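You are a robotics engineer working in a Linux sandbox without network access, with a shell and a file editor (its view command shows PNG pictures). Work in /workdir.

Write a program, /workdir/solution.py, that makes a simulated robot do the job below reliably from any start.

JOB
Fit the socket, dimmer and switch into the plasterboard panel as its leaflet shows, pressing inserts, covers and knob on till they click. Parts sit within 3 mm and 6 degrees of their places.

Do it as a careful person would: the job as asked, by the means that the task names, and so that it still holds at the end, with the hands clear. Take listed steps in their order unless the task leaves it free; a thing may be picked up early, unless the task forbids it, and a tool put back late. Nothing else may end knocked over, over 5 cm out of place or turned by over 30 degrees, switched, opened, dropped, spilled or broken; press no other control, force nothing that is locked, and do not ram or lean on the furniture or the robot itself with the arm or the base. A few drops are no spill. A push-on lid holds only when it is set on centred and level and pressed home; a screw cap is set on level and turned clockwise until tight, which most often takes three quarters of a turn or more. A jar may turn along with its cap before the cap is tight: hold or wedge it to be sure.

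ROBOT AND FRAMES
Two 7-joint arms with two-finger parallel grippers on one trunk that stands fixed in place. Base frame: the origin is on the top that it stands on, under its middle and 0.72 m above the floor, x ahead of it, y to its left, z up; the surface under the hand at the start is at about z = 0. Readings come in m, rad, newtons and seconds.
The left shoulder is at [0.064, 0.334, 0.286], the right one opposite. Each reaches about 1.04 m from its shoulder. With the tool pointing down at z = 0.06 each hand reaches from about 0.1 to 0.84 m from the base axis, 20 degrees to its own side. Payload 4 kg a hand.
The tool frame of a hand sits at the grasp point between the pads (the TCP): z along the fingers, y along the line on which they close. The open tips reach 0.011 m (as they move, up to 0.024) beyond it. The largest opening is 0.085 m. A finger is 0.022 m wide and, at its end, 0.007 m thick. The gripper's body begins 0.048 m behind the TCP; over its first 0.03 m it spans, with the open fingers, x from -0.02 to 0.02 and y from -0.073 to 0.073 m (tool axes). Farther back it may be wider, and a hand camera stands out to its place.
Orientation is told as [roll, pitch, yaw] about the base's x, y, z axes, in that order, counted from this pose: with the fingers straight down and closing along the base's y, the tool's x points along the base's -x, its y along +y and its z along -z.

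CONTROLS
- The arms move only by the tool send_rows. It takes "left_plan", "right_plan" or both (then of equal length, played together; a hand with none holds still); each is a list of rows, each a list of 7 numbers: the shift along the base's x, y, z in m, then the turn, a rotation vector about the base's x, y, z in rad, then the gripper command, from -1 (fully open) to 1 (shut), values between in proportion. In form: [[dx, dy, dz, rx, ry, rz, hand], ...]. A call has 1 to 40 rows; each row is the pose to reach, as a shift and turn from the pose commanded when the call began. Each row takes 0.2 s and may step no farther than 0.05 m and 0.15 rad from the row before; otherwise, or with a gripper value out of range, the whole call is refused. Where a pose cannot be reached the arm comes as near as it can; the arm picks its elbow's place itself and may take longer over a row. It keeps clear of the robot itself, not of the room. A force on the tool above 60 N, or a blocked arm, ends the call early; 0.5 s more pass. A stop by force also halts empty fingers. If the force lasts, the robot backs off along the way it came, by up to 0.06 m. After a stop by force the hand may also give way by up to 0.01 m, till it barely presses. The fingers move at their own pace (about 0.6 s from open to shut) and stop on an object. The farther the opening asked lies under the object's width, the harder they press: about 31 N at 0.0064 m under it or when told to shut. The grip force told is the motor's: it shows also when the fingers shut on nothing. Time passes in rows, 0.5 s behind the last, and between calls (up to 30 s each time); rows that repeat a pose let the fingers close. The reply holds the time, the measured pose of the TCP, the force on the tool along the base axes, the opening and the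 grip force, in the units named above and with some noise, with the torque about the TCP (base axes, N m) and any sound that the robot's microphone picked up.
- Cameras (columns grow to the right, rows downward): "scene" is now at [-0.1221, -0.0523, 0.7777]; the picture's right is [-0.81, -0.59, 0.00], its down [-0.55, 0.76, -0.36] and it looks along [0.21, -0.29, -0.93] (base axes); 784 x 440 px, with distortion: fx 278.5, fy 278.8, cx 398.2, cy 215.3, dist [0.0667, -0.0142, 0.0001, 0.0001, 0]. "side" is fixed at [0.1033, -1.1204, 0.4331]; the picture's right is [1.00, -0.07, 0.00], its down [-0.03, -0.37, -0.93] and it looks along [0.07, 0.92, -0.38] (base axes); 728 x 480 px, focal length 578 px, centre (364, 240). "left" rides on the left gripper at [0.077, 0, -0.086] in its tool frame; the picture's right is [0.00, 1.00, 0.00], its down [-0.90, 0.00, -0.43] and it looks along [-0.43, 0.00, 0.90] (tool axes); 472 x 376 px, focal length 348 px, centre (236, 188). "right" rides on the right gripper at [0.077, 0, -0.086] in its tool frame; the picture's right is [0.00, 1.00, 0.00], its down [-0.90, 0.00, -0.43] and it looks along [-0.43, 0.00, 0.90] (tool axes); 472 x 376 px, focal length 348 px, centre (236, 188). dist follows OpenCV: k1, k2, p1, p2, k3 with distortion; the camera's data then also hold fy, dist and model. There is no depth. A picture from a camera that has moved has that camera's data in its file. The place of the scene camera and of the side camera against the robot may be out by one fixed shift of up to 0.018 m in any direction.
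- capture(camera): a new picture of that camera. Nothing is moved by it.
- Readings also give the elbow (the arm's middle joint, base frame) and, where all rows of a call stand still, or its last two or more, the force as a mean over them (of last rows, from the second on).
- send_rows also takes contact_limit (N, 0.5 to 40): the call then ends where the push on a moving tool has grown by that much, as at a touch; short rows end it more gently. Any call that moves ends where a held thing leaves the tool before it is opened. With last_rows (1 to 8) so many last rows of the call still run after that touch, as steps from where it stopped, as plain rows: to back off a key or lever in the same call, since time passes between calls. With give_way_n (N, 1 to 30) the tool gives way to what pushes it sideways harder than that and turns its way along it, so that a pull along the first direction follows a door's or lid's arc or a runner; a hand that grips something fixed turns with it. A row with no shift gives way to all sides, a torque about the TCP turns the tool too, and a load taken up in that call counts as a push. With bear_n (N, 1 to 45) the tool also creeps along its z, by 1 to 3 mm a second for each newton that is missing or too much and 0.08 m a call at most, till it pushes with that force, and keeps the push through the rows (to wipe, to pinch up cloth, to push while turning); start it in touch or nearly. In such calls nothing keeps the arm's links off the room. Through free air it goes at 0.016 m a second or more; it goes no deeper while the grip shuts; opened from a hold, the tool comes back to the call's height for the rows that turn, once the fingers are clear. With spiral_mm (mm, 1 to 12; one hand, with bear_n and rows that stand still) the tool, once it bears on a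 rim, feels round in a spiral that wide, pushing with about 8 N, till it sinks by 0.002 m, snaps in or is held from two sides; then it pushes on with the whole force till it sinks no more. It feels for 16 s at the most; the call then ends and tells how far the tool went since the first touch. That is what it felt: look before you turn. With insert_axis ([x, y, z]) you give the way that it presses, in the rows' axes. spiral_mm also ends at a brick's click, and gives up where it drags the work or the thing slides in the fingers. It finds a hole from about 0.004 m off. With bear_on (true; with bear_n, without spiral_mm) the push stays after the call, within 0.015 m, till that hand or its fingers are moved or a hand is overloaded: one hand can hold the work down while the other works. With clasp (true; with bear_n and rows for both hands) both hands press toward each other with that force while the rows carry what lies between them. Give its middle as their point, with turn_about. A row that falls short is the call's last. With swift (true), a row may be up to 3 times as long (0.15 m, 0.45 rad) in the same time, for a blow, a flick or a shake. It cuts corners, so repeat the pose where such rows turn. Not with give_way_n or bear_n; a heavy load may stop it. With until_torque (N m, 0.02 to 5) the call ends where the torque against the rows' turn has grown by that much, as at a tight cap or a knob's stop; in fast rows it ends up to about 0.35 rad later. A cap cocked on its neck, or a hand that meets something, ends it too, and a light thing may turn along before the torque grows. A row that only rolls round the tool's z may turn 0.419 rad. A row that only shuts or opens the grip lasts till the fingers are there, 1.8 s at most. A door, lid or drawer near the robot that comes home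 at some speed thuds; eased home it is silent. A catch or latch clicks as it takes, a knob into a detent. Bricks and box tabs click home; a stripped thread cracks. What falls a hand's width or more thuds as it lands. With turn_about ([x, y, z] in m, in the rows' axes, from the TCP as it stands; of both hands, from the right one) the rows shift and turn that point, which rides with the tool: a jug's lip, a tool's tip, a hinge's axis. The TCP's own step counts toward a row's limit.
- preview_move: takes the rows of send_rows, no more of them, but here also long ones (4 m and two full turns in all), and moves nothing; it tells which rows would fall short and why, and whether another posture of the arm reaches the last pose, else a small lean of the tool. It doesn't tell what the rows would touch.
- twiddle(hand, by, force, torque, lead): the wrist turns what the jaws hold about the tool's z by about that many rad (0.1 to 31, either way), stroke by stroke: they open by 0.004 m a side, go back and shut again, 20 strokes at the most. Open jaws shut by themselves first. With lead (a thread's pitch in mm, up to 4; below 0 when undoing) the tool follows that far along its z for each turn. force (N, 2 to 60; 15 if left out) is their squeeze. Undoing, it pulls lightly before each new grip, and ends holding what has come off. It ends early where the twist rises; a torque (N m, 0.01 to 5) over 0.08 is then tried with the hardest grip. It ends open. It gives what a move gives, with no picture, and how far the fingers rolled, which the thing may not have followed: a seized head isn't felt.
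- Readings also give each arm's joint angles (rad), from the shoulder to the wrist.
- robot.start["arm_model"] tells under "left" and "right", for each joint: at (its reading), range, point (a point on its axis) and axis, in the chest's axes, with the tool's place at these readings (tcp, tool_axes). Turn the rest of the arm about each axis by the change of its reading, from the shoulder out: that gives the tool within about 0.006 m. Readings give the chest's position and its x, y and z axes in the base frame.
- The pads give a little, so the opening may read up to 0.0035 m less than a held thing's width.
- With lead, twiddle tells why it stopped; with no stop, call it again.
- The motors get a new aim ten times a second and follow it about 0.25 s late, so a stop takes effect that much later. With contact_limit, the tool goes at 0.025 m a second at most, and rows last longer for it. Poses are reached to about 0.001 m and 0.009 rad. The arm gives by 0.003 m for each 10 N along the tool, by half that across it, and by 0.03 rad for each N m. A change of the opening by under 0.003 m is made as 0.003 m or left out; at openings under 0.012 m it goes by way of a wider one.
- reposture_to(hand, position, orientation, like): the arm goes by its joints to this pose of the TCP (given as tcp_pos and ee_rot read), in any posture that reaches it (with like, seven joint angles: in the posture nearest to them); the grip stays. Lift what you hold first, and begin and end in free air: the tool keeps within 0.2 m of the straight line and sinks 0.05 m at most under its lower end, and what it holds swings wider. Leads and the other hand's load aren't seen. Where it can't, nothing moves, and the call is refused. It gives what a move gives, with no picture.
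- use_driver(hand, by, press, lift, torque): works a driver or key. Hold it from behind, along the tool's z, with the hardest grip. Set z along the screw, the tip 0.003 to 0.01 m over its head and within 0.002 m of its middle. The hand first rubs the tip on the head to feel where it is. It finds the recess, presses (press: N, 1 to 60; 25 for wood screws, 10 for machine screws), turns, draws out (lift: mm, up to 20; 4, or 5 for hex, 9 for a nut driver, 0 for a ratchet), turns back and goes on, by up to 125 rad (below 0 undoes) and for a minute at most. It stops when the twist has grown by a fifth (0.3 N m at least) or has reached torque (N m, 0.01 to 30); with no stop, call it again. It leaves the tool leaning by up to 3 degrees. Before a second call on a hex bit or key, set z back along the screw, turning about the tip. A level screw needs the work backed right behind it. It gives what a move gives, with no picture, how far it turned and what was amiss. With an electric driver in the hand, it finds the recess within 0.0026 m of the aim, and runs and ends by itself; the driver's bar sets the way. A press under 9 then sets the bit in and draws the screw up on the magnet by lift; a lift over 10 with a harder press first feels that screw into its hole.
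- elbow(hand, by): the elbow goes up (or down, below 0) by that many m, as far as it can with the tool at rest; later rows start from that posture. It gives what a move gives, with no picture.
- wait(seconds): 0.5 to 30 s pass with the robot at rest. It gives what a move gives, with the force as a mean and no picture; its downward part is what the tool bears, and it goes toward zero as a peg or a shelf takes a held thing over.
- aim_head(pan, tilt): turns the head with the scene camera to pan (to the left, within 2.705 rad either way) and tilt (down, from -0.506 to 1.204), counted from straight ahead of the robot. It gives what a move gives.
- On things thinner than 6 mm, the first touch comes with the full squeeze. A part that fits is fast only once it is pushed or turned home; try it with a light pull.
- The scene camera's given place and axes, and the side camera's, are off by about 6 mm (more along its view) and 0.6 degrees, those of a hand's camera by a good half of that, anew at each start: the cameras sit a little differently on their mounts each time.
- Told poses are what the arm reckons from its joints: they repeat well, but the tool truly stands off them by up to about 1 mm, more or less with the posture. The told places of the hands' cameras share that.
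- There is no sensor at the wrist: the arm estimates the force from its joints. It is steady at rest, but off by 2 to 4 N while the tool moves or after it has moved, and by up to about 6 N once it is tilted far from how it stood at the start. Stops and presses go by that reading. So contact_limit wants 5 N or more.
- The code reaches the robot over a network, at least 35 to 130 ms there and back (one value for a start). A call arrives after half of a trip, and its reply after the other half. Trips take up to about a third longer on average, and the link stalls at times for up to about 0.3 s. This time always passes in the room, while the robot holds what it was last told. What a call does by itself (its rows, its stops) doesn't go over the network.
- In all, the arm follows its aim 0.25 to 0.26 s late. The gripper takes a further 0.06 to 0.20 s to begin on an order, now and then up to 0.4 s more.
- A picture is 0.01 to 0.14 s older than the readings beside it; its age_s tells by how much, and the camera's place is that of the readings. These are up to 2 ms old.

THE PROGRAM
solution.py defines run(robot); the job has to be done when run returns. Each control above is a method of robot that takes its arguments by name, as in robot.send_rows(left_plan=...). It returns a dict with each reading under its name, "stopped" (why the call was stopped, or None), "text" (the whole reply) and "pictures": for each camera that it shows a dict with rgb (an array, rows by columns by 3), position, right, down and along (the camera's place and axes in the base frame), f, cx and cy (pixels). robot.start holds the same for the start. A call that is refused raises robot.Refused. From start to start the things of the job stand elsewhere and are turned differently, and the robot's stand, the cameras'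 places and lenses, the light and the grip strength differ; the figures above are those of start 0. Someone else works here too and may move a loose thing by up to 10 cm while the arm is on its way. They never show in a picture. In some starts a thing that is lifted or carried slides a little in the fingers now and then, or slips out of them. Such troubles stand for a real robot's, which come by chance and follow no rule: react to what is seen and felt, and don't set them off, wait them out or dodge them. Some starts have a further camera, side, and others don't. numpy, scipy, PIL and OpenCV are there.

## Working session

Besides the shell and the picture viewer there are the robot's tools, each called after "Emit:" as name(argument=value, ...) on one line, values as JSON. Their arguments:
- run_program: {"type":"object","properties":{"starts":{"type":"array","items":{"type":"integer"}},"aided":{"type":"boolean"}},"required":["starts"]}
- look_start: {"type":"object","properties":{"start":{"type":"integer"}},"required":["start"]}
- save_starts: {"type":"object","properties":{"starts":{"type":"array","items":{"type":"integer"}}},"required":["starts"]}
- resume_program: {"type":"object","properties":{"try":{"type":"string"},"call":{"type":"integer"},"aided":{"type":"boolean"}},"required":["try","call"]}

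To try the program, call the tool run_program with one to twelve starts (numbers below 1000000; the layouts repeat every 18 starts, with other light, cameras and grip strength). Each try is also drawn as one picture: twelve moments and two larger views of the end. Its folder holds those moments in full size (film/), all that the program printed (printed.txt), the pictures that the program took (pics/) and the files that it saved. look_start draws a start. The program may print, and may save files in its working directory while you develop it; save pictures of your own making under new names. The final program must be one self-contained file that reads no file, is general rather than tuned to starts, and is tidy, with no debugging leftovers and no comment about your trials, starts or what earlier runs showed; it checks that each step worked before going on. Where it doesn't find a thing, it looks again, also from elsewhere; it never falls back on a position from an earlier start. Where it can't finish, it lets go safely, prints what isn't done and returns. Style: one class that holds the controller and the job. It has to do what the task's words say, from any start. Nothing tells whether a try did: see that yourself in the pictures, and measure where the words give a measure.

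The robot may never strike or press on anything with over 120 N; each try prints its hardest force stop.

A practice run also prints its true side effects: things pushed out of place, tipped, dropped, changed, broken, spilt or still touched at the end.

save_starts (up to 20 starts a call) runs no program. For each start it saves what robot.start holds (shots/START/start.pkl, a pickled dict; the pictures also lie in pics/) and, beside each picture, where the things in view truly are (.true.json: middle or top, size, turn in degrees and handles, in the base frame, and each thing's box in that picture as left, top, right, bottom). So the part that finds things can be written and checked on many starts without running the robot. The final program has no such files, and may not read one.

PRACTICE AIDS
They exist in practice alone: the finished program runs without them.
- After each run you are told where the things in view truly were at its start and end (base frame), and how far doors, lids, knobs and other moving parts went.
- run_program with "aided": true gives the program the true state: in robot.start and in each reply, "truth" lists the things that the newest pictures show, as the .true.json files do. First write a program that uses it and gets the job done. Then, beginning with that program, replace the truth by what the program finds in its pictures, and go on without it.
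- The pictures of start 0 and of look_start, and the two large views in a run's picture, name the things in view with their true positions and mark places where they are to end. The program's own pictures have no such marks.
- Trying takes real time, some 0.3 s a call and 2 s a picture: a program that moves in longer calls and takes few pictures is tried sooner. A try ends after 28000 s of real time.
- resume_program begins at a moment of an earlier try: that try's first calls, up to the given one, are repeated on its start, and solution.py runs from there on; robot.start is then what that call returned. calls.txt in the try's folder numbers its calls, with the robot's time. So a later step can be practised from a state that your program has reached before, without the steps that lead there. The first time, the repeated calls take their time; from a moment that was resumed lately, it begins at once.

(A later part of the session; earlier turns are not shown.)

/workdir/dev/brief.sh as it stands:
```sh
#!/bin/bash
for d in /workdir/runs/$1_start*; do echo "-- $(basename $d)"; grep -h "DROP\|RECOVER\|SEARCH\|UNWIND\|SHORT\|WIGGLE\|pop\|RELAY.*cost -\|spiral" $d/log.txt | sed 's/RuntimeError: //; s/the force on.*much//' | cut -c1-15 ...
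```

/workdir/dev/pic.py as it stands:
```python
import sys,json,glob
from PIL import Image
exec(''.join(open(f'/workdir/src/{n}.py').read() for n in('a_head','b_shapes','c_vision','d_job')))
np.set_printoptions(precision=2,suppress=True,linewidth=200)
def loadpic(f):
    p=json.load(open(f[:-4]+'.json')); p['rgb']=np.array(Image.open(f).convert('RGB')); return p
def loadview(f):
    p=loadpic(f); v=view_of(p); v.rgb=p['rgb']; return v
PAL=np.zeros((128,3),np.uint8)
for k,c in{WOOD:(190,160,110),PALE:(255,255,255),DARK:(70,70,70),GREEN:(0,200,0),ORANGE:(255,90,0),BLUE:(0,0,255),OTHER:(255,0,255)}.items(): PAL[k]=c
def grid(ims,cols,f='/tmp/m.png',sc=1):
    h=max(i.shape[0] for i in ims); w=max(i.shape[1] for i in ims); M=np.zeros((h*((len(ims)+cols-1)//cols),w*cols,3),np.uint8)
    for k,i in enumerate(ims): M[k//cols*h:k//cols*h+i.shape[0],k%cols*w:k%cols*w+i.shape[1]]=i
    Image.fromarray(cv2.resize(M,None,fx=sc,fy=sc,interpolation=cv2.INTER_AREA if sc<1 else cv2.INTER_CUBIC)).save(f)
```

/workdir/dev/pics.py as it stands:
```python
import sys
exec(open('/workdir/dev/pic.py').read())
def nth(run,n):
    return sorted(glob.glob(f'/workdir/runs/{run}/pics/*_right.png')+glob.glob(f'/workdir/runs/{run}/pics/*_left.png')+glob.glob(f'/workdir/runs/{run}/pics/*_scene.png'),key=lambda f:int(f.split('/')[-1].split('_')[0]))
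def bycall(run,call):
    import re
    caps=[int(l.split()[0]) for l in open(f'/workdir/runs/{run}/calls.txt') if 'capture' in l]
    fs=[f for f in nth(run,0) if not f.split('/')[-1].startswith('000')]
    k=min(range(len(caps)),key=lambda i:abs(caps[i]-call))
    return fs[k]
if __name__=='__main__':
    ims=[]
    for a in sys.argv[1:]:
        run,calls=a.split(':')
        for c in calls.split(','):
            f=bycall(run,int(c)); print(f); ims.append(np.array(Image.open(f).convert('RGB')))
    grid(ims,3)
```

Emit:
run_program(starts=[155,156,157,158,159,160,161,162,163,164,165,166])

```text
start 155: the program ran to its end; ended at 745 s after 444 calls; force stops 0; side effects: none; picture: runs/056_start155/film.png
truly, at the start (base frame, m): wall box middle [0.129, -0.036, 0.024], turned -91.0 degrees; wall box middle [0.235, -0.032, 0.024], turned -100.0 degrees; wall box middle [0.425, -0.04, 0.024], turned -87.0 degrees; triple frame middle [0.413, -0.228, 0.006], turned -77.0 degrees; socket insert middle [0.413, -0.478, 0.02], turned -76.0 degrees; dimmer insert middle [0.191, -0.481, 0.028], turned -100.0 degrees; switch insert middle [0.314, -0.525, 0.02], turned -86.0 degrees; socket cover middle [0.243, 0.083, 0.007], turned -112.0 degrees; dimmer cover middle [0.173, -0.626, 0.007], turned -113.0 degrees; switch rocker middle [0.361, 0.052, 0.007], turned -62.0 degrees; dimmer knob middle [0.437, -0.563, 0.008], turned -65.0 degrees; panel leaflet middle [0.621, -0.321, 0.133], turned -88.0 degrees; worn stator middle [0.34, 0.155, 0.05], turned -90.0 degrees; wing nut middle [0.43, 0.17, 0.012], turned -120.0 degrees; new stator middle [0.24, 0.16, 0.05], turned -90.0 degrees
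truly, at the end (base frame, m): wall box middle [0.26, -0.351, 0.034], turned -92.0 degrees; wall box middle [0.26, -0.28, 0.034], turned -89.0 degrees; wall box middle [0.26, -0.209, 0.034], turned -90.0 degrees; triple frame middle [0.26, -0.28, 0.062], turned -90.0 degrees; socket insert middle [0.26, -0.209, 0.05], turned -90.0 degrees; switch insert middle [0.26, -0.351, 0.05], turned -90.0 degrees; socket cover middle [0.26, -0.209, 0.066], turned -90.0 degrees; dimmer cover middle [0.26, -0.28, 0.066], turned -90.0 degrees; switch rocker middle [0.26, -0.351, 0.066], turned -90.0 degrees; dimmer knob middle [0.26, -0.28, 0.082], turned -20.0 degrees; scrap tray middle [0.275, 0.545, 0.018], turned -90.0 degrees; outlet flange middle [0.405, 0.375, 0.027], turned -87.0 degrees; panel leaflet middle [0.621, -0.321, 0.133], turned -88.0 degrees; pump leaflet middle [0.649, 0.335, 0.133], turned -90.0 degrees; wing nut middle [0.43, 0.245, 0.012], turned -70.0 degrees
socket cover: it slipped out of the fingers

start 156: the program ran to its end; ended at 656 s after 392 calls; force stops 0; side effects: none; picture: runs/056_start156/film.png
truly, at the start (base frame, m): wall box middle [0.143, -0.103, 0.024], turned -122.0 degrees; wall box middle [0.308, -0.041, 0.024], turned -112.0 degrees; wall box middle [0.431, -0.083, 0.024], turned -92.0 degrees; triple frame middle [0.406, -0.264, 0.006], turned -82.0 degrees; socket insert middle [0.43, -0.489, 0.02], turned -112.0 degrees; dimmer insert middle [0.143, -0.494, 0.028], turned -87.0 degrees; switch insert middle [0.301, -0.52, 0.02], turned -99.0 degrees; socket cover middle [0.144, 0.073, 0.007], turned -118.0 degrees; dimmer cover middle [0.134, -0.617, 0.007], turned -97.0 degrees; switch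 rocker middle [0.413, 0.039, 0.007], turned -83.0 degrees; dimmer knob middle [0.311, -0.652, 0.008], turned -84.0 degrees; worn stator middle [0.34, 0.155, 0.05], turned -90.0 degrees; panel leaflet middle [0.613, -0.261, 0.133], turned -95.0 degrees; wing nut middle [0.43, 0.17, 0.012], turned -120.0 degrees; new stator middle [0.24, 0.16, 0.05], turned -90.0 degrees
truly, at the end (base frame, m): wall box middle [0.259, -0.351, 0.034], turned -91.0 degrees; wall box middle [0.26, -0.28, 0.034], turned -92.0 degrees; wall box middle [0.26, -0.208, 0.034], turned -89.0 degrees; triple frame middle [0.26, -0.28, 0.062], turned -90.0 degrees; socket insert middle [0.26, -0.209, 0.05], turned -90.0 degrees; dimmer insert middle [0.26, -0.28, 0.057], turned -90.0 degrees; switch insert middle [0.26, -0.351, 0.05], turned -90.0 degrees; socket cover middle [0.26, -0.209, 0.066], turned -90.0 degrees; dimmer cover middle [0.26, -0.28, 0.066], turned -90.0 degrees; switch rocker middle [0.26, -0.351, 0.066], turned -90.0 degrees; dimmer knob middle [0.26, -0.28, 0.082], turned -61.0 degrees; scrap tray middle [0.275, 0.545, 0.018], turned -90.0 degrees; outlet flange middle [0.405, 0.375, 0.027], turned -87.0 degrees; pump leaflet middle [0.649, 0.335, 0.133], turned -90.0 degrees; wing nut middle [0.43, 0.245, 0.012], turned -70.0 degrees; panel leaflet middle [0.613, -0.261, 0.133], turned -95.0 degrees
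socket insert: it was not between the fingers

start 157: the program ran to its end; ended at 886 s after 528 calls; force stops 0; side effects: none; picture: runs/056_start157/film.png
truly, at the start (base frame, m): wall box middle [0.174, -0.035, 0.024], turned -103.0 degrees; wall box middle [0.329, -0.036, 0.024], turned -92.0 degrees; wall box middle [0.452, -0.008, 0.024], turned -72.0 degrees; triple frame middle [0.375, -0.276, 0.006], turned -89.0 degrees; socket insert middle [0.407, -0.552, 0.02], turned -96.0 degrees; dimmer insert middle [0.151, -0.443, 0.028], turned -70.0 degrees; switch insert middle [0.258, -0.514, 0.02], turned -102.0 degrees; socket cover middle [0.189, 0.074, 0.007], turned -80.0 degrees; dimmer cover middle [0.143, -0.633, 0.007], turned -65.0 degrees; switch rocker middle [0.356, 0.069, 0.007], turned -61.0 degrees; dimmer knob middle [0.342, -0.63, 0.008], turned -82.0 degrees; panel leaflet middle [0.6, -0.317, 0.133], turned -95.0 degrees; worn stator middle [0.34, 0.155, 0.05], turned -90.0 degrees; wing nut middle [0.43, 0.17, 0.012], turned -120.0 degrees; new stator middle [0.24, 0.16, 0.05], turned -90.0 degrees
truly, at the end (base frame, m): wall box middle [0.26, -0.351, 0.034], turned -90.0 degrees; wall box middle [0.26, -0.279, 0.034], turned -90.0 degrees; wall box middle [0.26, -0.209, 0.034], turned -92.0 degrees; triple frame middle [0.26, -0.28, 0.062], turned -90.0 degrees; socket insert middle [0.26, -0.209, 0.05], turned -91.0 degrees; dimmer insert middle [0.26, -0.28, 0.057], turned -90.0 degrees; switch insert middle [0.26, -0.351, 0.05], turned -90.0 degrees; socket cover middle [0.26, -0.209, 0.066], turned -90.0 degrees; dimmer cover middle [0.26, -0.28, 0.066], turned -90.0 degrees; switch rocker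 middle [0.26, -0.351, 0.066], turned -90.0 degrees; dimmer knob middle [0.26, -0.28, 0.082], turned -146.0 degrees; scrap tray middle [0.275, 0.545, 0.018], turned -90.0 degrees; outlet flange middle [0.405, 0.375, 0.027], turned -87.0 degrees; panel leaflet middle [0.6, -0.317, 0.133], turned -95.0 degrees; pump leaflet middle [0.649, 0.335, 0.133], turned -90.0 degrees; wing nut middle [0.43, 0.245, 0.012], turned -70.0 degrees
dimmer insert: it slipped out of the fingers
socket cover: it is not home
socket cover: it slipped out of the fingers

start 158: the program ran to its end; ended at 602 s after 399 calls; force stops 0; side effects: none; picture: runs/056_start158/film.png
truly, at the start (base frame, m): wall box middle [0.122, -0.167, 0.024], turned -54.0 degrees; wall box middle [0.239, -0.073, 0.024], turned -101.0 degrees; wall box middle [0.407, -0.035, 0.024], turned -76.0 degrees; triple frame middle [0.383, -0.213, 0.006], turned -96.0 degrees; socket insert middle [0.484, -0.533, 0.02], turned -83.0 degrees; dimmer insert middle [0.123, -0.485, 0.028], turned -85.0 degrees; switch insert middle [0.325, -0.481, 0.02], turned -98.0 degrees; socket cover middle [0.1, -0.026, 0.007], turned -73.0 degrees; dimmer cover middle [0.181, -0.575, 0.007], turned -92.0 degrees; switch rocker middle [0.388, 0.067, 0.007], turned -118.0 degrees; dimmer knob middle [0.309, -0.605, 0.008], turned -115.0 degrees; panel leaflet middle [0.595, -0.217, 0.133], turned -94.0 degrees; worn stator middle [0.34, 0.155, 0.05], turned -90.0 degrees; wing nut middle [0.43, 0.17, 0.012], turned -120.0 degrees; new stator middle [0.24, 0.16, 0.05], turned -90.0 degrees
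truly, at the end (base frame, m): wall box middle [0.26, -0.351, 0.034], turned -90.0 degrees; wall box middle [0.26, -0.279, 0.034], turned -94.0 degrees; wall box middle [0.26, -0.209, 0.034], turned -92.0 degrees; triple frame middle [0.26, -0.28, 0.062], turned -90.0 degrees; socket insert middle [0.26, -0.209, 0.05], turned -90.0 degrees; dimmer insert middle [0.26, -0.28, 0.057], turned -90.0 degrees; switch insert middle [0.26, -0.351, 0.05], turned -90.0 degrees; socket cover middle [0.26, -0.209, 0.066], turned -90.0 degrees; dimmer cover middle [0.26, -0.28, 0.066], turned -90.0 degrees; switch rocker middle [0.26, -0.351, 0.066], turned -90.0 degrees; dimmer knob middle [0.26, -0.28, 0.082], turned -70.0 degrees; scrap tray middle [0.275, 0.545, 0.018], turned -90.0 degrees; outlet flange middle [0.405, 0.375, 0.027], turned -87.0 degrees; pump leaflet middle [0.649, 0.335, 0.133], turned -90.0 degrees; wing nut middle [0.43, 0.245, 0.012], turned -70.0 degrees

start 159: the program ran to its end; ended at 610 s after 379 calls; force stops 0; side effects: none; picture: runs/056_start159/film.png
truly, at the start (base frame, m): wall box middle [0.109, -0.064, 0.024], turned -97.0 degrees; wall box middle [0.287, -0.068, 0.024], turned -100.0 degrees; wall box middle [0.416, -0.037, 0.024], turned -84.0 degrees; triple frame middle [0.409, -0.351, 0.006], turned -89.0 degrees; socket insert middle [0.395, -0.585, 0.02], turned -85.0 degrees; dimmer insert middle [0.17, -0.504, 0.028], turned -83.0 degrees; switch insert middle [0.294, -0.497, 0.02], turned -107.0 degrees; socket cover middle [0.247, 0.026, 0.007], turned -54.0 degrees; dimmer cover middle [0.221, -0.596, 0.007], turned -88.0 degrees; switch rocker middle [0.393, 0.051, 0.007], turned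 -74.0 degrees; dimmer knob middle [0.315, -0.632, 0.008], turned -95.0 degrees; worn stator middle [0.34, 0.155, 0.05], turned -90.0 degrees; panel leaflet middle [0.656, -0.266, 0.133], turned -93.0 degrees; wing nut middle [0.43, 0.17, 0.012], turned -120.0 degrees; new stator middle [0.24, 0.16, 0.05], turned -90.0 degrees
truly, at the end (base frame, m): wall box middle [0.26, -0.28, 0.034], turned -91.0 degrees; wall box middle [0.261, -0.351, 0.034], turned -92.0 degrees; wall box middle [0.26, -0.209, 0.034], turned -92.0 degrees; triple frame middle [0.26, -0.28, 0.062], turned -90.0 degrees; socket insert middle [0.26, -0.209, 0.05], turned -90.0 degrees; dimmer insert middle [0.26, -0.28, 0.057], turned -90.0 degrees; switch insert middle [0.26, -0.351, 0.05], turned -90.0 degrees; socket cover middle [0.26, -0.209, 0.066], turned -90.0 degrees; dimmer cover middle [0.26, -0.28, 0.066], turned -90.0 degrees; switch rocker middle [0.26, -0.351, 0.066], turned -90.0 degrees; dimmer knob middle [0.26, -0.28, 0.082], turned -140.0 degrees; scrap tray middle [0.275, 0.545, 0.018], turned -90.0 degrees; outlet flange middle [0.405, 0.375, 0.027], turned -87.0 degrees; pump leaflet middle [0.649, 0.335, 0.133], turned -90.0 degrees; wing nut middle [0.43, 0.245, 0.012], turned -70.0 degrees

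start 160: the program ran to its end; ended at 572 s after 369 calls; force stops 0; side effects: none; picture: runs/056_start160/film.png
truly, at the start (base frame, m): wall box middle [0.108, -0.063, 0.024], turned -84.0 degrees; wall box middle [0.274, -0.042, 0.024], turned -107.0 degrees; wall box middle [0.408, -0.056, 0.024], turned -81.0 degrees; triple frame middle [0.402, -0.233, 0.006], turned -82.0 degrees; socket insert middle [0.434, -0.559, 0.02], turned -73.0 degrees; dimmer insert middle [0.181, -0.495, 0.028], turned -118.0 degrees; switch insert middle [0.329, -0.502, 0.02], turned -104.0 degrees; socket cover middle [0.175, 0.038, 0.007], turned -101.0 degrees; dimmer cover middle [0.196, -0.601, 0.007], turned -99.0 degrees; switch rocker middle [0.31, 0.063, 0.007], turned -78.0 degrees; dimmer knob middle [0.352, -0.596, 0.008], turned -116.0 degrees; worn stator middle [0.34, 0.155, 0.05], turned -90.0 degrees; panel leaflet middle [0.628, -0.233, 0.133], turned -100.0 degrees; wing nut middle [0.43, 0.17, 0.012], turned -120.0 degrees; new stator middle [0.24, 0.16, 0.05], turned -90.0 degrees; wing nut middle [0.43, 0.245, 0.012], turned -70.0 degrees
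truly, at the end (base frame, m): wall box middle [0.26, -0.351, 0.034], turned -89.0 degrees; wall box middle [0.26, -0.28, 0.034], turned -89.0 degrees; wall box middle [0.26, -0.208, 0.034], turned -92.0 degrees; triple frame middle [0.26, -0.28, 0.062], turned -90.0 degrees; socket insert middle [0.26, -0.209, 0.05], turned -89.0 degrees; dimmer insert middle [0.26, -0.28, 0.057], turned -89.0 degrees; switch insert middle [0.26, -0.351, 0.05], turned -90.0 degrees; socket cover middle [0.26, -0.209, 0.066], turned -90.0 degrees; dimmer cover middle [0.26, -0.28, 0.066], turned -90.0 degrees; switch rocker middle [0.26, -0.351, 0.066], turned -90.0 degrees; dimmer knob middle [0.26, -0.28, 0.082], turned -94.0 degrees; scrap tray middle [0.275, 0.545, 0.018], turned -90.0 degrees; outlet flange middle [0.405, 0.375, 0.027], turned -87.0 degrees; pump leaflet middle [0.649, 0.335, 0.133], turned -90.0 degrees; wing nut middle [0.43, 0.245, 0.012], turned -70.0 degrees

start 161: the program ran to its end; ended at 789 s after 450 calls; force stops 0; side effects: none; picture: runs/056_start161/film.png
truly, at the start (base frame, m): wall box middle [0.504, 0.241, 0.024], turned -166.0 degrees; wall box middle [0.605, 0.053, 0.024], turned -169.0 degrees; wall box middle [0.603, -0.13, 0.024], turned 152.0 degrees; triple frame middle [0.428, -0.035, 0.006], turned -173.0 degrees; socket insert middle [0.102, -0.089, 0.02], turned -179.0 degrees; dimmer insert middle [0.251, 0.238, 0.028], turned -177.0 degrees; switch insert middle [0.177, 0.027, 0.02], turned -175.0 degrees; socket cover middle [0.615, 0.148, 0.007], turned 175.0 degrees; dimmer cover middle [0.119, 0.2, 0.007], turned -169.0 degrees; switch rocker middle [0.719, -0.04, 0.007], turned 164.0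 degrees; dimmer knob middle [0.1, 0.095, 0.008], turned 176.0 degrees; plasterboard lift winch wheel middle [0.704, -0.864, 0.28], turned to -0.0 degrees (shut 0.0, open 2400.0)
truly, at the end (base frame, m): wall box middle [0.441, 0.09, 0.034], turned -179.0 degrees; wall box middle [0.37, 0.09, 0.034], turned 178.0 degrees; wall box middle [0.299, 0.09, 0.034], turned -179.0 degrees; triple frame middle [0.37, 0.09, 0.062], turned 180.0 degrees; socket insert middle [0.441, 0.09, 0.05], turned -180.0 degrees; dimmer insert middle [0.37, 0.09, 0.057], turned -180.0 degrees; switch insert middle [0.299, 0.09, 0.05], turned -180.0 degrees; socket cover middle [0.441, 0.09, 0.066], turned 179.0 degrees; dimmer cover middle [0.37, 0.09, 0.066], turned 180.0 degrees; switch rocker middle [0.299, 0.09, 0.066], turned 180.0 degrees; dimmer knob middle [0.37, 0.09, 0.082], turned -161.0 degrees
truly, parts that move: plasterboard lift winch wheel turns from 0 (shut) to 2400 (open) degrees: -0 at the start, -0 to -0 on the way, -0 at the end
frame: it slipped out of the fingers
switch rocker: it slipped out of the fingers

start 162: the program ran to its end; ended at 608 s after 396 calls; force stops 0; side effects: none; picture: runs/056_start162/film.png
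truly, at the start (base frame, m): wall box middle [0.18, -0.077, 0.024], turned -108.0 degrees; wall box middle [0.313, -0.076, 0.024], turned -74.0 degrees; wall box middle [0.496, -0.101, 0.024], turned -74.0 degrees; triple frame middle [0.42, -0.278, 0.006], turned -90.0 degrees; socket insert middle [0.442, -0.521, 0.02], turned -82.0 degrees; dimmer insert middle [0.194, -0.488, 0.028], turned -86.0 degrees; switch insert middle [0.336, -0.509, 0.02], turned -104.0 degrees; socket cover middle [0.272, 0.079, 0.007], turned -79.0 degrees; dimmer cover middle [0.109, -0.565, 0.007], turned -94.0 degrees; switch rocker middle [0.382, 0.022, 0.007], turned -106.0 degrees; dimmer knob middle [0.321, -0.637, 0.008], turned -76.0 degrees; worn stator middle [0.34, 0.155, 0.05], turned -90.0 degrees; panel leaflet middle [0.662, -0.22, 0.133], turned -91.0 degrees; wing nut middle [0.43, 0.17, 0.012], turned -120.0 degrees; new stator middle [0.24, 0.16, 0.05], turned -90.0 degrees; wing nut middle [0.43, 0.245, 0.012], turned -70.0 degrees
truly, at the end (base frame, m): wall box middle [0.26, -0.279, 0.034], turned -91.0 degrees; wall box middle [0.26, -0.209, 0.034], turned -90.0 degrees; wall box middle [0.26, -0.352, 0.034], turned -92.0 degrees; triple frame middle [0.26, -0.28, 0.062], turned -90.0 degrees; socket insert middle [0.26, -0.209, 0.05], turned -91.0 degrees; dimmer insert middle [0.26, -0.28, 0.057], turned -91.0 degrees; switch insert middle [0.26, -0.351, 0.05], turned -90.0 degrees; socket cover middle [0.26, -0.209, 0.066], turned -90.0 degrees; dimmer cover middle [0.26, -0.28, 0.066], turned -90.0 degrees; switch rocker middle [0.26, -0.351, 0.066], turned -90.0 degrees; dimmer knob middle [0.26, -0.28, 0.082], turned -144.0 degrees; scrap tray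 middle [0.275, 0.545, 0.018], turned -90.0 degrees; outlet flange middle [0.405, 0.375, 0.027], turned -87.0 degrees; pump leaflet middle [0.649, 0.335, 0.133], turned -90.0 degrees; wing nut middle [0.43, 0.245, 0.012], turned -70.0 degrees

start 163: the program ran to its end; ended at 670 s after 418 calls; force stops 0; side effects: none; picture: runs/056_start163/film.png
truly, at the start (base frame, m): wall box middle [0.11, -0.136, 0.024], turned -94.0 degrees; wall box middle [0.249, -0.076, 0.024], turned -69.0 degrees; wall box middle [0.478, -0.046, 0.024], turned -104.0 degrees; triple frame middle [0.43, -0.257, 0.006], turned -82.0 degrees; socket insert middle [0.408, -0.469, 0.02], turned -107.0 degrees; dimmer insert middle [0.144, -0.521, 0.028], turned -103.0 degrees; switch insert middle [0.256, -0.498, 0.02], turned -99.0 degrees; socket cover middle [0.138, 0.001, 0.007], turned -122.0 degrees; dimmer cover middle [0.265, -0.608, 0.007], turned -81.0 degrees; switch rocker middle [0.33, 0.043, 0.007], turned -54.0 degrees; dimmer knob middle [0.366, -0.575, 0.008], turned -107.0 degrees; panel leaflet middle [0.641, -0.251, 0.133], turned -89.0 degrees; worn stator middle [0.34, 0.155, 0.05], turned -90.0 degrees; wing nut middle [0.43, 0.17, 0.012], turned -120.0 degrees; wing nut middle [0.43, 0.245, 0.012], turned -70.0 degrees; new stator middle [0.24, 0.16, 0.05], turned -90.0 degrees
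truly, at the end (base frame, m): wall box middle [0.26, -0.28, 0.034], turned -90.0 degrees; wall box middle [0.26, -0.209, 0.034], turned -88.0 degrees; wall box middle [0.26, -0.351, 0.034], turned -88.0 degrees; triple frame middle [0.26, -0.28, 0.062], turned -90.0 degrees; socket insert middle [0.26, -0.209, 0.05], turned -90.0 degrees; dimmer insert middle [0.26, -0.28, 0.057], turned -89.0 degrees; switch insert middle [0.26, -0.351, 0.05], turned -90.0 degrees; socket cover middle [0.26, -0.209, 0.066], turned -89.0 degrees; dimmer cover middle [0.26, -0.28, 0.066], turned -89.0 degrees; switch rocker middle [0.26, -0.351, 0.066], turned -89.0 degrees; dimmer knob middle [0.26, -0.28, 0.082], turned -61.0 degrees; scrap tray middle [0.275, 0.545, 0.018], turned -90.0 degrees; outlet flange middle [0.405, 0.375, 0.027], turned -87.0 degrees; pump leaflet middle [0.649, 0.335, 0.133], turned -90.0 degrees; wing nut middle [0.43, 0.245, 0.012], turned -70.0 degrees
wall box: it is not home

start 164: the program ran to its end; ended at 571 s after 358 calls; force stops 0; side effects: none; picture: runs/056_start164/film.png
truly, at the start (base frame, m): wall box middle [0.148, -0.066, 0.024], turned -122.0 degrees; wall box middle [0.318, -0.076, 0.024], turned -90.0 degrees; wall box middle [0.458, -0.045, 0.024], turned -82.0 degrees; triple frame middle [0.424, -0.291, 0.006], turned -94.0 degrees; socket insert middle [0.378, -0.472, 0.02], turned -118.0 degrees; dimmer insert middle [0.181, -0.51, 0.028], turned -94.0 degrees; switch insert middle [0.276, -0.482, 0.02], turned -94.0 degrees; socket cover middle [0.153, 0.079, 0.007], turned -100.0 degrees; dimmer cover middle [0.149, -0.601, 0.007], turned -91.0 degrees; switch rocker middle [0.348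, 0.022, 0.007], turned -99.0 degrees; dimmer knob middle [0.34, -0.607, 0.008], turned -58.0 degrees; panel leaflet middle [0.606, -0.352, 0.133], turned -93.0 degrees; worn stator middle [0.34, 0.155, 0.05], turned -90.0 degrees; wing nut middle [0.43, 0.17, 0.012], turned -120.0 degrees; new stator middle [0.24, 0.16, 0.05], turned -90.0 degrees
truly, at the end (base frame, m): wall box middle [0.259, -0.351, 0.034], turned -90.0 degrees; wall box middle [0.26, -0.209, 0.034], turned -90.0 degrees; triple frame middle [0.26, -0.28, 0.062], turned -90.0 degrees; socket insert middle [0.26, -0.209, 0.05], turned -90.0 degrees; dimmer insert middle [0.26, -0.28, 0.057], turned -90.0 degrees; switch insert middle [0.26, -0.351, 0.05], turned -90.0 degrees; socket cover middle [0.26, -0.209, 0.066], turned -90.0 degrees; dimmer cover middle [0.26, -0.28, 0.066], turned -90.0 degrees; switch rocker middle [0.26, -0.351, 0.066], turned -90.0 degrees; dimmer knob middle [0.26, -0.28, 0.082], turned -122.0 degrees; scrap tray middle [0.275, 0.545, 0.018], turned -90.0 degrees; outlet flange middle [0.405, 0.375, 0.027], turned -87.0 degrees; panel leaflet middle [0.606, -0.352, 0.133], turned -93.0 degrees; pump leaflet middle [0.649, 0.335, 0.133], turned -90.0 degrees; wing nut middle [0.43, 0.245, 0.012], turned -70.0 degrees

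start 165: the program ran to its end; ended at 601 s after 387 calls; force stops 0; side effects: none; picture: runs/056_start165/film.png
truly, at the start (base frame, m): wall box middle [0.142, -0.029, 0.024], turned -87.0 degrees; wall box middle [0.25, -0.056, 0.024], turned -80.0 degrees; wall box middle [0.429, -0.077, 0.024], turned -74.0 degrees; triple frame middle [0.416, -0.281, 0.006], turned -96.0 degrees; socket insert middle [0.433, -0.464, 0.02], turned -91.0 degrees; dimmer insert middle [0.217, -0.481, 0.028], turned -65.0 degrees; switch insert middle [0.331, -0.526, 0.02], turned -79.0 degrees; socket cover middle [0.197, 0.076, 0.007], turned -96.0 degrees; dimmer cover middle [0.138, -0.598, 0.007], turned -91.0 degrees; switch rocker middle [0.314, 0.064, 0.007], turned -118.0 degrees; dimmer knob middle [0.416, -0.568, 0.008], turned -115.0 degrees; wing nut middle [0.43, 0.17, 0.012], turned -120.0 degrees; worn stator middle [0.34, 0.155, 0.05], turned -90.0 degrees; panel leaflet middle [0.624, -0.385, 0.133], turned -93.0 degrees; wing nut middle [0.43, 0.245, 0.012], turned -70.0 degrees; new stator middle [0.24, 0.16, 0.05], turned -90.0 degrees
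truly, at the end (base frame, m): wall box middle [0.26, -0.351, 0.034], turned -89.0 degrees; wall box middle [0.26, -0.28, 0.034], turned -88.0 degrees; wall box middle [0.26, -0.208, 0.034], turned -91.0 degrees; triple frame middle [0.26, -0.279, 0.062], turned -90.0 degrees; socket insert middle [0.26, -0.209, 0.05], turned -90.0 degrees; dimmer insert middle [0.26, -0.28, 0.057], turned -90.0 degrees; switch insert middle [0.26, -0.351, 0.05], turned -90.0 degrees; socket cover middle [0.26, -0.209, 0.066], turned -90.0 degrees; dimmer cover middle [0.26, -0.28, 0.066], turned -90.0 degrees; switch rocker middle [0.26, -0.351, 0.066], turned -90.0 degrees; dimmer knob middle [0.26, -0.28, 0.082], turned -48.0 degrees; scrap tray middle [0.275, 0.545, 0.018], turned -90.0 degrees; outlet flange middle [0.405, 0.375, 0.027], turned -87.0 degrees; panel leaflet middle [0.624, -0.385, 0.133], turned -93.0 degrees; pump leaflet middle [0.649, 0.335, 0.133], turned -90.0 degrees; wing nut middle [0.43, 0.245, 0.012], turned -70.0 degrees

start 166: the program ran to its end; ended at 662 s after 404 calls; force stops 0; side effects: none; picture: runs/056_start166/film.png
truly, at the start (base frame, m): wall box middle [0.224, -0.07, 0.024], turned -82.0 degrees; wall box middle [0.316, -0.04, 0.024], turned -94.0 degrees; wall box middle [0.422, 0.001, 0.024], turned -118.0 degrees; triple frame middle [0.398, -0.27, 0.006], turned -77.0 degrees; socket insert middle [0.41, -0.572, 0.02], turned -93.0 degrees; dimmer insert middle [0.205, -0.502, 0.028], turned -72.0 degrees; switch insert middle [0.314, -0.523, 0.02], turned -72.0 degrees; socket cover middle [0.228, 0.039, 0.007], turned -116.0 degrees; dimmer cover middle [0.151, -0.632, 0.007], turned -63.0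 degrees; switch rocker middle [0.329, 0.063, 0.007], turned -83.0 degrees; dimmer knob middle [0.359, -0.651, 0.008], turned -68.0 degrees; worn stator middle [0.34, 0.155, 0.05], turned -90.0 degrees; wing nut middle [0.43, 0.17, 0.012], turned -120.0 degrees; new stator middle [0.24, 0.16, 0.05], turned -90.0 degrees; panel leaflet middle [0.609, -0.284, 0.133], turned -90.0 degrees; wing nut middle [0.43, 0.245, 0.012], turned -70.0 degrees
truly, at the end (base frame, m): wall box middle [0.26, -0.352, 0.034], turned -91.0 degrees; wall box middle [0.26, -0.208, 0.034], turned -91.0 degrees; wall box middle [0.26, -0.28, 0.034], turned -87.0 degrees; triple frame middle [0.26, -0.28, 0.062], turned -90.0 degrees; socket insert middle [0.26, -0.209, 0.05], turned -90.0 degrees; dimmer insert middle [0.26, -0.28, 0.057], turned -90.0 degrees; switch insert middle [0.26, -0.351, 0.05], turned -90.0 degrees; socket cover middle [0.26, -0.209, 0.066], turned -90.0 degrees; dimmer cover middle [0.26, -0.28, 0.066], turned -90.0 degrees; switch rocker middle [0.26, -0.351, 0.066], turned -90.0 degrees; dimmer knob middle [0.26, -0.28, 0.082], turned -91.0 degrees; scrap tray middle [0.275, 0.545, 0.018], turned -90.0 degrees; outlet flange middle [0.405, 0.375, 0.027], turned -87.0 degrees; pump leaflet middle [0.649, 0.335, 0.133], turned -90.0 degrees; panel leaflet middle [0.609, -0.284, 0.133], turned -90.0 degrees; wing nut middle [0.43, 0.245, 0.012], turned -70.0 degrees
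```

```bash
cd /workdir; dev/brief.sh 056; echo; grep -B14 -A12 "not home" runs/056_start157/log.txt | cut -c1-190; echo ------; grep -B16 -A16 "not home" runs/056_start163/log.txt | cut -c1-190; grep inspect runs/056_start164/log.txt | head -3
```

```text
-- 056_start155
  WIGGLE sank 0.1 [-2.5, -1.3, 7.8]
   #279 t=471 {'bear_n': 10, 'spiral_mm': 4, 'insert_axis': [0, 0, -1]} z=92.3 tip=72.2 F [-0.3, -1.4, 1.2] w 0.0549 it sank and bears again, or is he
  RECOVER #286 pic 60  w 0.0 [ 310.7 -179.9  119.1] 179.8 sup 0.88 ['socket cover: it slipped out of the fingers']
  SEARCH socket cover [ 310.7 -179.9   73. ] #290-303 [('[ 360.1 -149.9   -0.5] 0.6', 'tilt 0.01')] merits [(391, 0.0), (391, 0.0), (391, 0.0)]
  WIGGLE sank 2.8 [-0.4, 0.3, 1.2]
  RECOVER #441 pic 86  w 0.0853 [ 262.4 -279.1  147.3] -157.7 sup 1.00 ['socket cover: it slipped out of the fingers']
-- 056_start156
  RECOVER #110 pic 28  w 0.062 [ 432.3 -488.9   70.1] -179.5 sup 0.08 ['socket insert: it was not between the fingers']
  SEARCH socket insert [ 392.7 -555.4   20. ] #117-130 [('[ 393.  -555.4    0.5] 69.2', 'tilt 0.00')] merits [(610, 0.0), (602, 0.0), (598, 0.0)]
  WIGGLE sank 2.5 [1.8, -1.4, -1.8]
  RECOVER #389 pic 83  w 0.0848 [ 262.3 -279.3  147.4] -157.3 sup 1.00 ['socket insert: it was not between the fingers']
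-- 056_start157
  RECOVER #157 pic 38  w 0.0195 [ 161.3 -439.    85.4] -160.0 sup 0.83 ['dimmer insert: it slipped out of the fingers']
  SEARCH dimmer insert [ 152.1 -443.7   27.4] #164-179 [('[ 151.8 -443.8   -0.5] -65.5', 'tilt 0.01')] merits [(629, 0.0), (629, 0.0), (629, 0.0)]
  WIGGLE sank 2.0 [-1.7, -0.4, 4.0]
  RECOVER #342 pic 74  w 0.0853 [ 259.6 -208.9  133. ] 179.9 sup 0.86 ['socket cover: it is not home']
  RECOVER #364 pic 79  w 0.0 [ 300.7 -180.5  117.5] -178.5 sup 0.86 ['socket cover: it slipped out of the fingers']
  SEARCH socket cover [ 300.7 -180.5   73. ] #368-381 [('[ 379.5 -151.    -0.4] -77.1', 'tilt 0.00')] merits [(393, 0.0), (393, 0.0), (393, 0.0)]
  WIGGLE sank 2.7 [0.8, -0.1, 0.6]
  WIGGLE sank 3.0 [0.9, 2.4, 2.3]
-- 056_start158
  RECOVER #396 pic 82  w 0.0853 [ 263.2 -279.1  147.3] -157.6 sup 0.98 []
-- 056_start159
  WIGGLE sank 2.6 [-0.5, 1.0, 0.3]
  RECOVER #376 pic 75  w 0.0853 [ 264.2 -279.1  143.9] -157.8 sup 1.00 []
-- 056_start160
  RECOVER #366 pic 73  w 0.0852 [ 263.1 -278.7  147.2] -157.5 sup 1.00 []
-- 056_start161
  RECOVER #227 pic 50  w 0.0282 [450.2 288.5 118.7] -173.7 sup 0.99 ['frame: it slipped out of the fingers']
  SEARCH frame [490.9 291.    5.8] #234-247 [('[490.8 291.2  -0.4] 6.0', 'tilt 0.00')] merits [(1231, 0.0), (1231, 0.0), (1231, 0.0)]
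  WIGGLE sank -0.1 [1.4, -0.9, 5.7]
   #300 t=514 {'bear_n': 10, 'spiral_mm': 4, 'insert_axis': [0, 0, -1]} z=88.1 tip=68.1 F [-0.3, 1.7, 2.4] w 0.055 it sank and bears again, or is held
  RECOVER #373 pic 76  w 0.0 [589.9 -62.6  96.5] 157.0 sup 0.89 ['switch rocker: it slipped out of the fingers']
  SEARCH switch rocker [658.8 -52.7   7. ] #380-393 [('[658.6 -52.8  -0.5] 174.1', 'tilt 0.01')] merits [(428, 0.0), (428, 0.0), (424, 0.0)]
  RECOVER #447 pic 91  w 0.0851 [371.3  88.5 147.3] 135.0 sup 0.96 ['switch rocker: it slipped out of the fingers']
-- 056_start162
  WIGGLE sank 2.5 [-0.7, -3.6, 0.4]
  RECOVER #393 pic 79  w 0.0851 [ 262.  -277.3  145.6] -157.7 sup 0.98 []
-- 056_start163
  RECOVER #110 pic 24  w 0.0848 [ 261.5 -277.2  120.7] -112.4 sup 0.99 ['wall box: it is not home']
  WIGGLE sank 2.6 [0.4, 1.4, -2.2]
  WIGGLE sank 0.4 [-1.3, 0.6, 6.1]
   #372 t=600 {'bear_n': 10, 'spiral_mm': 4, 'insert_axis': [0, 0, -1]} z=90.9 tip=68.4 F [0.8, 2.1, -0.4] w 0.0548 it sank and bears again, or is hel
  WIGGLE sank 2.2 [-0.2, 0.3, -0.5]
  RECOVER #415 pic 78  w 0.0852 [ 262.4 -278.5  143.3] -157.0 sup 0.98 ['wall box: it is not home']
-- 056_start164
  WIGGLE sank 0.1 [-0.2, -0.1, 6.9]
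   #240 t=400 {'bear_n': 10, 'spiral_mm': 4, 'insert_axis': [0, 0, -1]} z=88.6 tip=68.6 F [1.0, 0.3, 0.7] w 0.0548 it sank and bears again, or is held
  WIGGLE sank 2.6 [-1.2, -1.1, -1.5]
  RECOVER #355 pic 71  w 0.0851 [ 263.7 -278.7  143.4] -157.5 sup 1.00 []
-- 056_start165
  WIGGLE sank 2.5 [1.8, -0.9, 2.4]
  RECOVER #384 pic 72  w 0.0853 [ 263.3 -277.9  142. ] -157.6 sup 1.00 []
-- 056_start166
  WIGGLE sank 2.1 [1.7, -1.5, 1.0]
  WIGGLE sank 0.9 [-0.6, -1.3, 8.1]
  RECOVER #400 pic 82  w 0.0852 [ 262.9 -278.5  147.7] -157.9 sup 0.96 []

  travel #320 [ 259.2 -208.5  114.9] -0.1 [0.23, 0.55, 0.14, 2.59, -0.0, -0.0] j [-0.4  0.5 -1.2  2.4  0.8  0.7  1.7]
  drift 1 [ 0.7 -0.1 -0.1] [ 0.  0. -1.] sup 1.00 n 98
   #326 t=553 {'contact_limit': 7} z=95.5 tip=75.5 F [0.1, -1.0, 1.7] w 0.0549 the force on the tool changed by as much 
  WIGGLE sank 2.0 [-1.7, -0.4, 4.0]
   #328 t=559 {'contact_limit': 7} z=88.4 tip=68.4 F [-1.1, -0.1, 1.0] w 0.0549 the force on the tool changed by as much 
  lower_in True [-0.5  0.2  3.6] [ 3.  0. -7.]
  travel #331 [ 260.2 -208.8  119.1] 179.9 [0.23, 0.54, 0.14, -0.55, -0.0, -0.0] j [ 0.2  0.2 -0.4  2.4  0.1  0.5 -0.7]
   #333 t=574 {'contact_limit': 7} z=88.2 tip=68.2 F [-0.7, -1.6, 7.6] w 0.0549 the force on the tool changed by as much 
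   #334 t=575 {} z=88.5 tip=70.4 F [0.8, 0.1, 0.0] w 0.0629 the held thing left the tool; the comman 
   #336 t=578 {'contact_limit': 22} z=88.5 tip=68.5 F [0.0, 1.2, 1.3] w 0.0549 the force on the tool changed by as much 
   #337 t=580 {'contact_limit': 30} z=88.5 tip=68.5 F [0.4, -0.6, 2.2] w 0.0549 the force on the tool changed by as much 
   #338 t=583 {'contact_limit': 38} z=88.4 tip=68.4 F [1.4, 0.5, 3.2] w 0.0549 the force on the tool changed by as much 
  drift 8 [ 0.3 -0.1  0.2] [-0.  0.  0.] sup 0.85 n 311
  inspect [-1.   0.2 -0.4] [-2. 21. -4.] sup 0.86 n 89
  RECOVER #342 pic 74  w 0.0853 [ 259.6 -208.9  133. ] 179.9 sup 0.86 ['socket cover: it is not home']
  travel #345 [ 340.6 -522.   326.2] 145.6 [0.34, -0.6, 0.35, 0.0, 0.0, 0.0] j [-0.5  0.1  0.2  1.7 -0.   1.3  0. ]
  plan socket cover [ 258.8 -208.6   58.8] -0.3 cost 0.11 turn 180 lean -0.07 final
  travel #347 [ 266.7 -208.4  150.1] 179.7 [0.26, 0.48, 0.17, -0.48, -0.09, 0.0] j [ 0.2  0.2 -0.3  2.3  0.   0.8 -0.5]
  measure True [-0.5  0.2 -0.3] [8. 6. 6.] sup 0.81
  plan socket cover [ 258.3 -208.4   58.5] 0.1 cost -0.18 turn 180 lean -0.07 final
  measure True [ 0.5 -0.3  1.3] [ -1.   1. -13.] sup 0.67
  measure True [0.2 0.3 0.5] [ -2. -14.  21.] sup 0.72
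  travel #360 [ 260.9 -208.7  115.7] 180.0 [0.25, 0.5, 0.14, -0.5, -0.07, -0.0] j [ 0.2  0.2 -0.3  2.4  0.1  0.6 -0.6]
  held  [ 0.2  0.1 -1.9] [ -1. -35.  -2.] sup 0.95 top 0.12
  travel #362 [468.7 -88.7 115.7] 180.0 [0.49, 0.51, 0.14, -0.51, -0.07, -0.0] j [ 0.3  0.7 -0.3  1.6  0.1  1.  -0.6]
  held  [ 0.8  0.2 -1.5] [ -1. -33.  -4.] sup 0.85 top 0.12
  held SLID [-0.2  0.3 -2.5] [ -1. -23.  -4.] sup 0.86 top 0.12
------
   #82 t=166 {'contact_limit': 7} z=76.0 tip=57.2 F [0.5, -1.0, 0.7] w 0.0672 the force on the tool changed by as much 
  lower_in True [ 0.6 -0.3 12. ] [ 1. -2. -2.]
  drift 2 [-0.7 -0.5  0.1] [-1.  0. -2.] sup 0.97 n 347
  inspect [-0.4 -0.1 -0.3] [  1.  -1. 105.] sup 1.00 n 144
   #88 t=178 {'contact_limit': 7} z=79.8 tip=58.0 F [0.5, -0.7, 2.2] w 0.0552 the force on the tool changed by as much 
  TURN -6.0 w 0.0552 [0.3, -0.1, 6.3] 1.5
  drift 2 [-0.6 -0.6  0.1] [-1.  0. -2.] sup 0.97 n 347
  inspect [-0.9 -0.2 -0.3] [  1.  -2. 131.] sup 1.00 n 144
   #96 t=190 {'contact_limit': 7} z=79.9 tip=58.1 F [0.3, 0.7, 1.6] w 0.0552 the force on the tool changed by as much 
  TURN -7.5 w 0.0552 [0.7, 1.2, 6.5] 1.4
  drift 2 [-0.7 -0.5 -0. ] [-0.  0. -2.] sup 0.97 n 348
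  inspect [-1.1 -0.1 -0.3] [   2.   -1. -157.] sup 1.00 n 144
   #104 t=203 {'contact_limit': 7} z=79.5 tip=57.7 F [0.0, 0.8, 1.7] w 0.0552 the force on the tool changed by as much 
  TURN 9.0 w 0.0552 [1.1, 0.3, 7.7] 1.4
  drift 2 [-0.5 -0.5  0.2] [-1.  1. -2.] sup 0.96 n 343
  inspect [-0.8  0.2 -0.3] [  3.  -1. 131.] sup 0.99 n 143
  RECOVER #110 pic 24  w 0.0848 [ 261.5 -277.2  120.7] -112.4 sup 0.99 ['wall box: it is not home']
  travel #113 [ 340.6 -522.   326.2] 145.6 [0.34, -0.6, 0.35, 0.0, 0.0, 0.0] j [-0.4  0.1  0.2  1.7 -0.   1.3  0. ]
  travel #114 [ 263.4 -278.4  121.1] -157.3 [0.27, 0.28, 0.14, 0.11, -0.21, 0.0] j [ 0.1  0.3 -0.2  2.3  0.1  0.8  0. ]
  VISIT [ 260.1 -279.8   10.3] -89.8
  drift 2 [-0.2 -0.4  0. ] [-1.  0. -3.] sup 0.96 n 344
  inspect [-0.9  0.2 -0.3] [  1.  -4. -26.] sup 0.99 n 143
== ('wall box', 1) None t=220 #115
== start ('wall box', 2)
  plan wall box [477.9 -45.8  -0. ] -12.0 cost 1.39 turn -23 lean 0.00 ('RELAY', '[226.7  38.5   0. ] -12.0')
  travel #117 [477.8 -45.8 116.9] -34.5 [0.51, 0.6, 0.14, 1.94, -0.0, 0.0] j [ 0.2  0.8 -0.6  1.6  0.5  1.   1.5]
  plan wall box [477.8 -46.1   0.1] -13.5 cost 1.08 turn -23 lean 0.00 ('RELAY', '[226.7  38.5   0. ] -13.5')
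  measure True [-0.4 -0.3 -0. ] [-0. -0. -0.] sup 0.97
  measure True [0.1 0.2 0.2] [-0. -1.  0.] sup 0.98
  travel #127 [226.7  38.5  81.9] -36.0 [0.4, 1.15, 0.11, 1.37, 0.0, 0.0] j [ 0.7  0.6 -0.6  2.   0.5  0.7  0.9]
   #128 t=248 {'contact_limit': 7} z=51.7 tip=34.8 F [-0.4, 1.3, 0.8] w 0.0672 the force on the tool changed by as much 
  plan wall box [226.7  38.5   0. ] -13.5 cost 0.27 turn 180 lean -0.14 final
  travel #132 [237.8  35.8 117.7] 166.5 [0.42, 1.02, 0.14, -1.25, -0.14, 0.0] j [ 1.   0.5 -0.   1.9 -0.2  0.8 -1.1]
--
  plan knob [ 367.2 -574.5   -0. ] -0.0 cost 0.21 turn 158 lean -0.14 final
  travel #390 [ 378.6 -579.3   93.9] 157.5 [0.45, -0.64, 0.11, 0.25, -0.14, -0.0] j [-0.7  0.6 -0.1  1.8  0.1  0.9  0.1]
  plan knob [ 366.6 -575.4   -0.1] -0.0 cost -0.09 turn 158 lean -0.14 final
  measure True [-0.2  0.3 -0. ] [ 0.  0. -0.] sup 0.96
  measure True [-0.3  0.3  0. ] [-0.  0. -0.] sup 0.92
  travel #405 [ 263.1 -278.5  132.2] -157.3 [0.25, 0.27, 0.15, 0.12, -0.14, 0.0] j [-0.1  0.2 -0.4  2.4  0.1  0.7 -0. ]
  held  [-0.5 -0.2  0.8] [-3.  6.  0.] sup 1.00 top 0.13
  drift 11 [-0.4 -0.5  0.2] [-1. -0.  0.] sup 0.80 n 376
   #408 t=650 {'contact_limit': 7} z=112.7 tip=88.2 F [1.1, 0.2, 0.5] w 0.0348 the force on the tool changed by as much 
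  WIGGLE sank 2.2 [-0.2, 0.3, -0.5]
   #410 t=657 {'contact_limit': 7} z=102.8 tip=78.3 F [0.5, 0.0, 1.3] w 0.0348 the force on the tool changed by as much 
  lower_in True [-0.8 -0.2  0.2] [-2. -1.  2.]
   #411 t=660 {'contact_limit': 22} z=97.9 tip=73.4 F [0.4, 0.3, 1.0] w 0.0348 the force on the tool changed by as much snap
  drift 11 [-0.4 -0.6 -0.1] [-1. -0.  0.] sup 0.81 n 518
  inspect [0.2 0.5 0.7] [-2.  3. -0.] sup 0.98 n 52
== ('knob', 1) None t=664 #415
  RECOVER #415 pic 78  w 0.0852 [ 262.4 -278.5  143.3] -157.0 sup 0.98 ['wall box: it is not home']
  travel #418 [ 340.6 -522.   326.2] 145.6 [0.34, -0.6, 0.35, 0.0, 0.0, 0.0] j [-0.6  0.1  0.   1.7 -0.   1.4  0. ]
  inspect [ 0.1  0.2 -0.1] [ 1. -1.  0.] sup 1.00 n 144
  inspect [ 0.3 -0.5 -0.3] [ 0.  1. -0.] sup 1.00 n 144
  inspect [-0.5 -0.3 -0.1] [  2.  -1. 105.] sup 1.00 n 144
```

```bash
cd /workdir; sed -n 324,340p runs/056_start157/calls.txt | cut -c1-260; grep -c "left the tool" runs/05[2-6]*/log.txt | grep -v ":0"; grep -h "left the tool" runs/05[2-6]*/log.txt | cut -c1-150
```

```text
324 550.7 s send_rows
325 551.6 s send_rows
326 552.8 s send_rows
327 557.9 s send_rows
328 559.3 s send_rows
329 560.6 s send_rows
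330 562.2 s send_rows
331 569.7 s send_rows
332 571.8 s send_rows
333 574.2 s send_rows
334 574.9 s send_rows
335 576.2 s send_rows
336 578.0 s send_rows
337 580.2 s send_rows
338 582.8 s send_rows
339 583.9 s send_rows
340 585.7 s send_rows
runs/052_start132/log.txt:1
runs/053_start138/log.txt:1
runs/053_start140/log.txt:2
runs/053_start143/log.txt:1
runs/054_start148/log.txt:1
runs/055_start152/log.txt:1
runs/056_start155/log.txt:1
runs/056_start157/log.txt:3
runs/056_start161/log.txt:2
   #315 t=490 {} z=112.1 tip=85.4 F [2.3, 0.8, 0.2] w 0.0 the held thing left the tool; the comman 
   #350 t=610 {} z=59.8 tip=34.2 F [0.6, -1.4, 1.2] w 0.0 the held thing left the tool; the comman 
   #298 t=654 {} z=123.2 tip=98.1 F [0.7, -2.1, -0.2] w 0.0008 the held thing left the tool; the comman 
   #372 t=800 {} z=83.1 tip=58.4 F [0.0, 0.0, -0.6] w 0.0328 the held thing left the tool; the comman 
   #753 t=1706 {} z=58.5 tip=31.9 F [-2.7, -1.4, 1.1] w 0.0168 the held thing left the tool; the comman 
   #453 t=863 {} z=57.0 tip=31.4 F [-0.3, -0.5, 0.3] w 0.0209 the held thing left the tool; the comman 
   #522 t=997 {} z=88.1 tip=70.0 F [0.7, 2.2, 1.0] w 0.0629 the held thing left the tool; the comman 
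   #286 t=480 {} z=119.1 tip=94.7 F [-0.7, -0.6, 0.5] w 0.0 the held thing left the tool; the comman 
   #157 t=271 {} z=85.4 tip=59.0 F [-0.2, 2.6, -2.1] w 0.0195 the held thing left the tool; the comman 
   #334 t=575 {} z=88.5 tip=70.4 F [0.8, 0.1, 0.0] w 0.0629 the held thing left the tool; the comman 
   #364 t=618 {} z=117.5 tip=92.3 F [2.3, -1.5, 0.6] w 0.0 the held thing left the tool; the comman 
   #227 t=366 {} z=118.7 tip=94.8 F [1.1, 0.5, -1.1] w 0.0282 the held thing left the tool; the comman thud
   #373 t=628 {} z=96.5 tip=69.8 F [-1.6, 0.7, 0.8] w 0.0 the held thing left the tool; the comman 
```

```bash
cd /workdir; python dev/pics.py 056_start163:86,94,102,110,115 056_start157:341
```

```text
/workdir/runs/056_start163/pics/104_right.png
/workdir/runs/056_start163/pics/113_right.png
/workdir/runs/056_start163/pics/122_right.png
/workdir/runs/056_start163/pics/131_right.png
/workdir/runs/056_start163/pics/137_right.png
/workdir/runs/056_start157/pics/381_right.png
```

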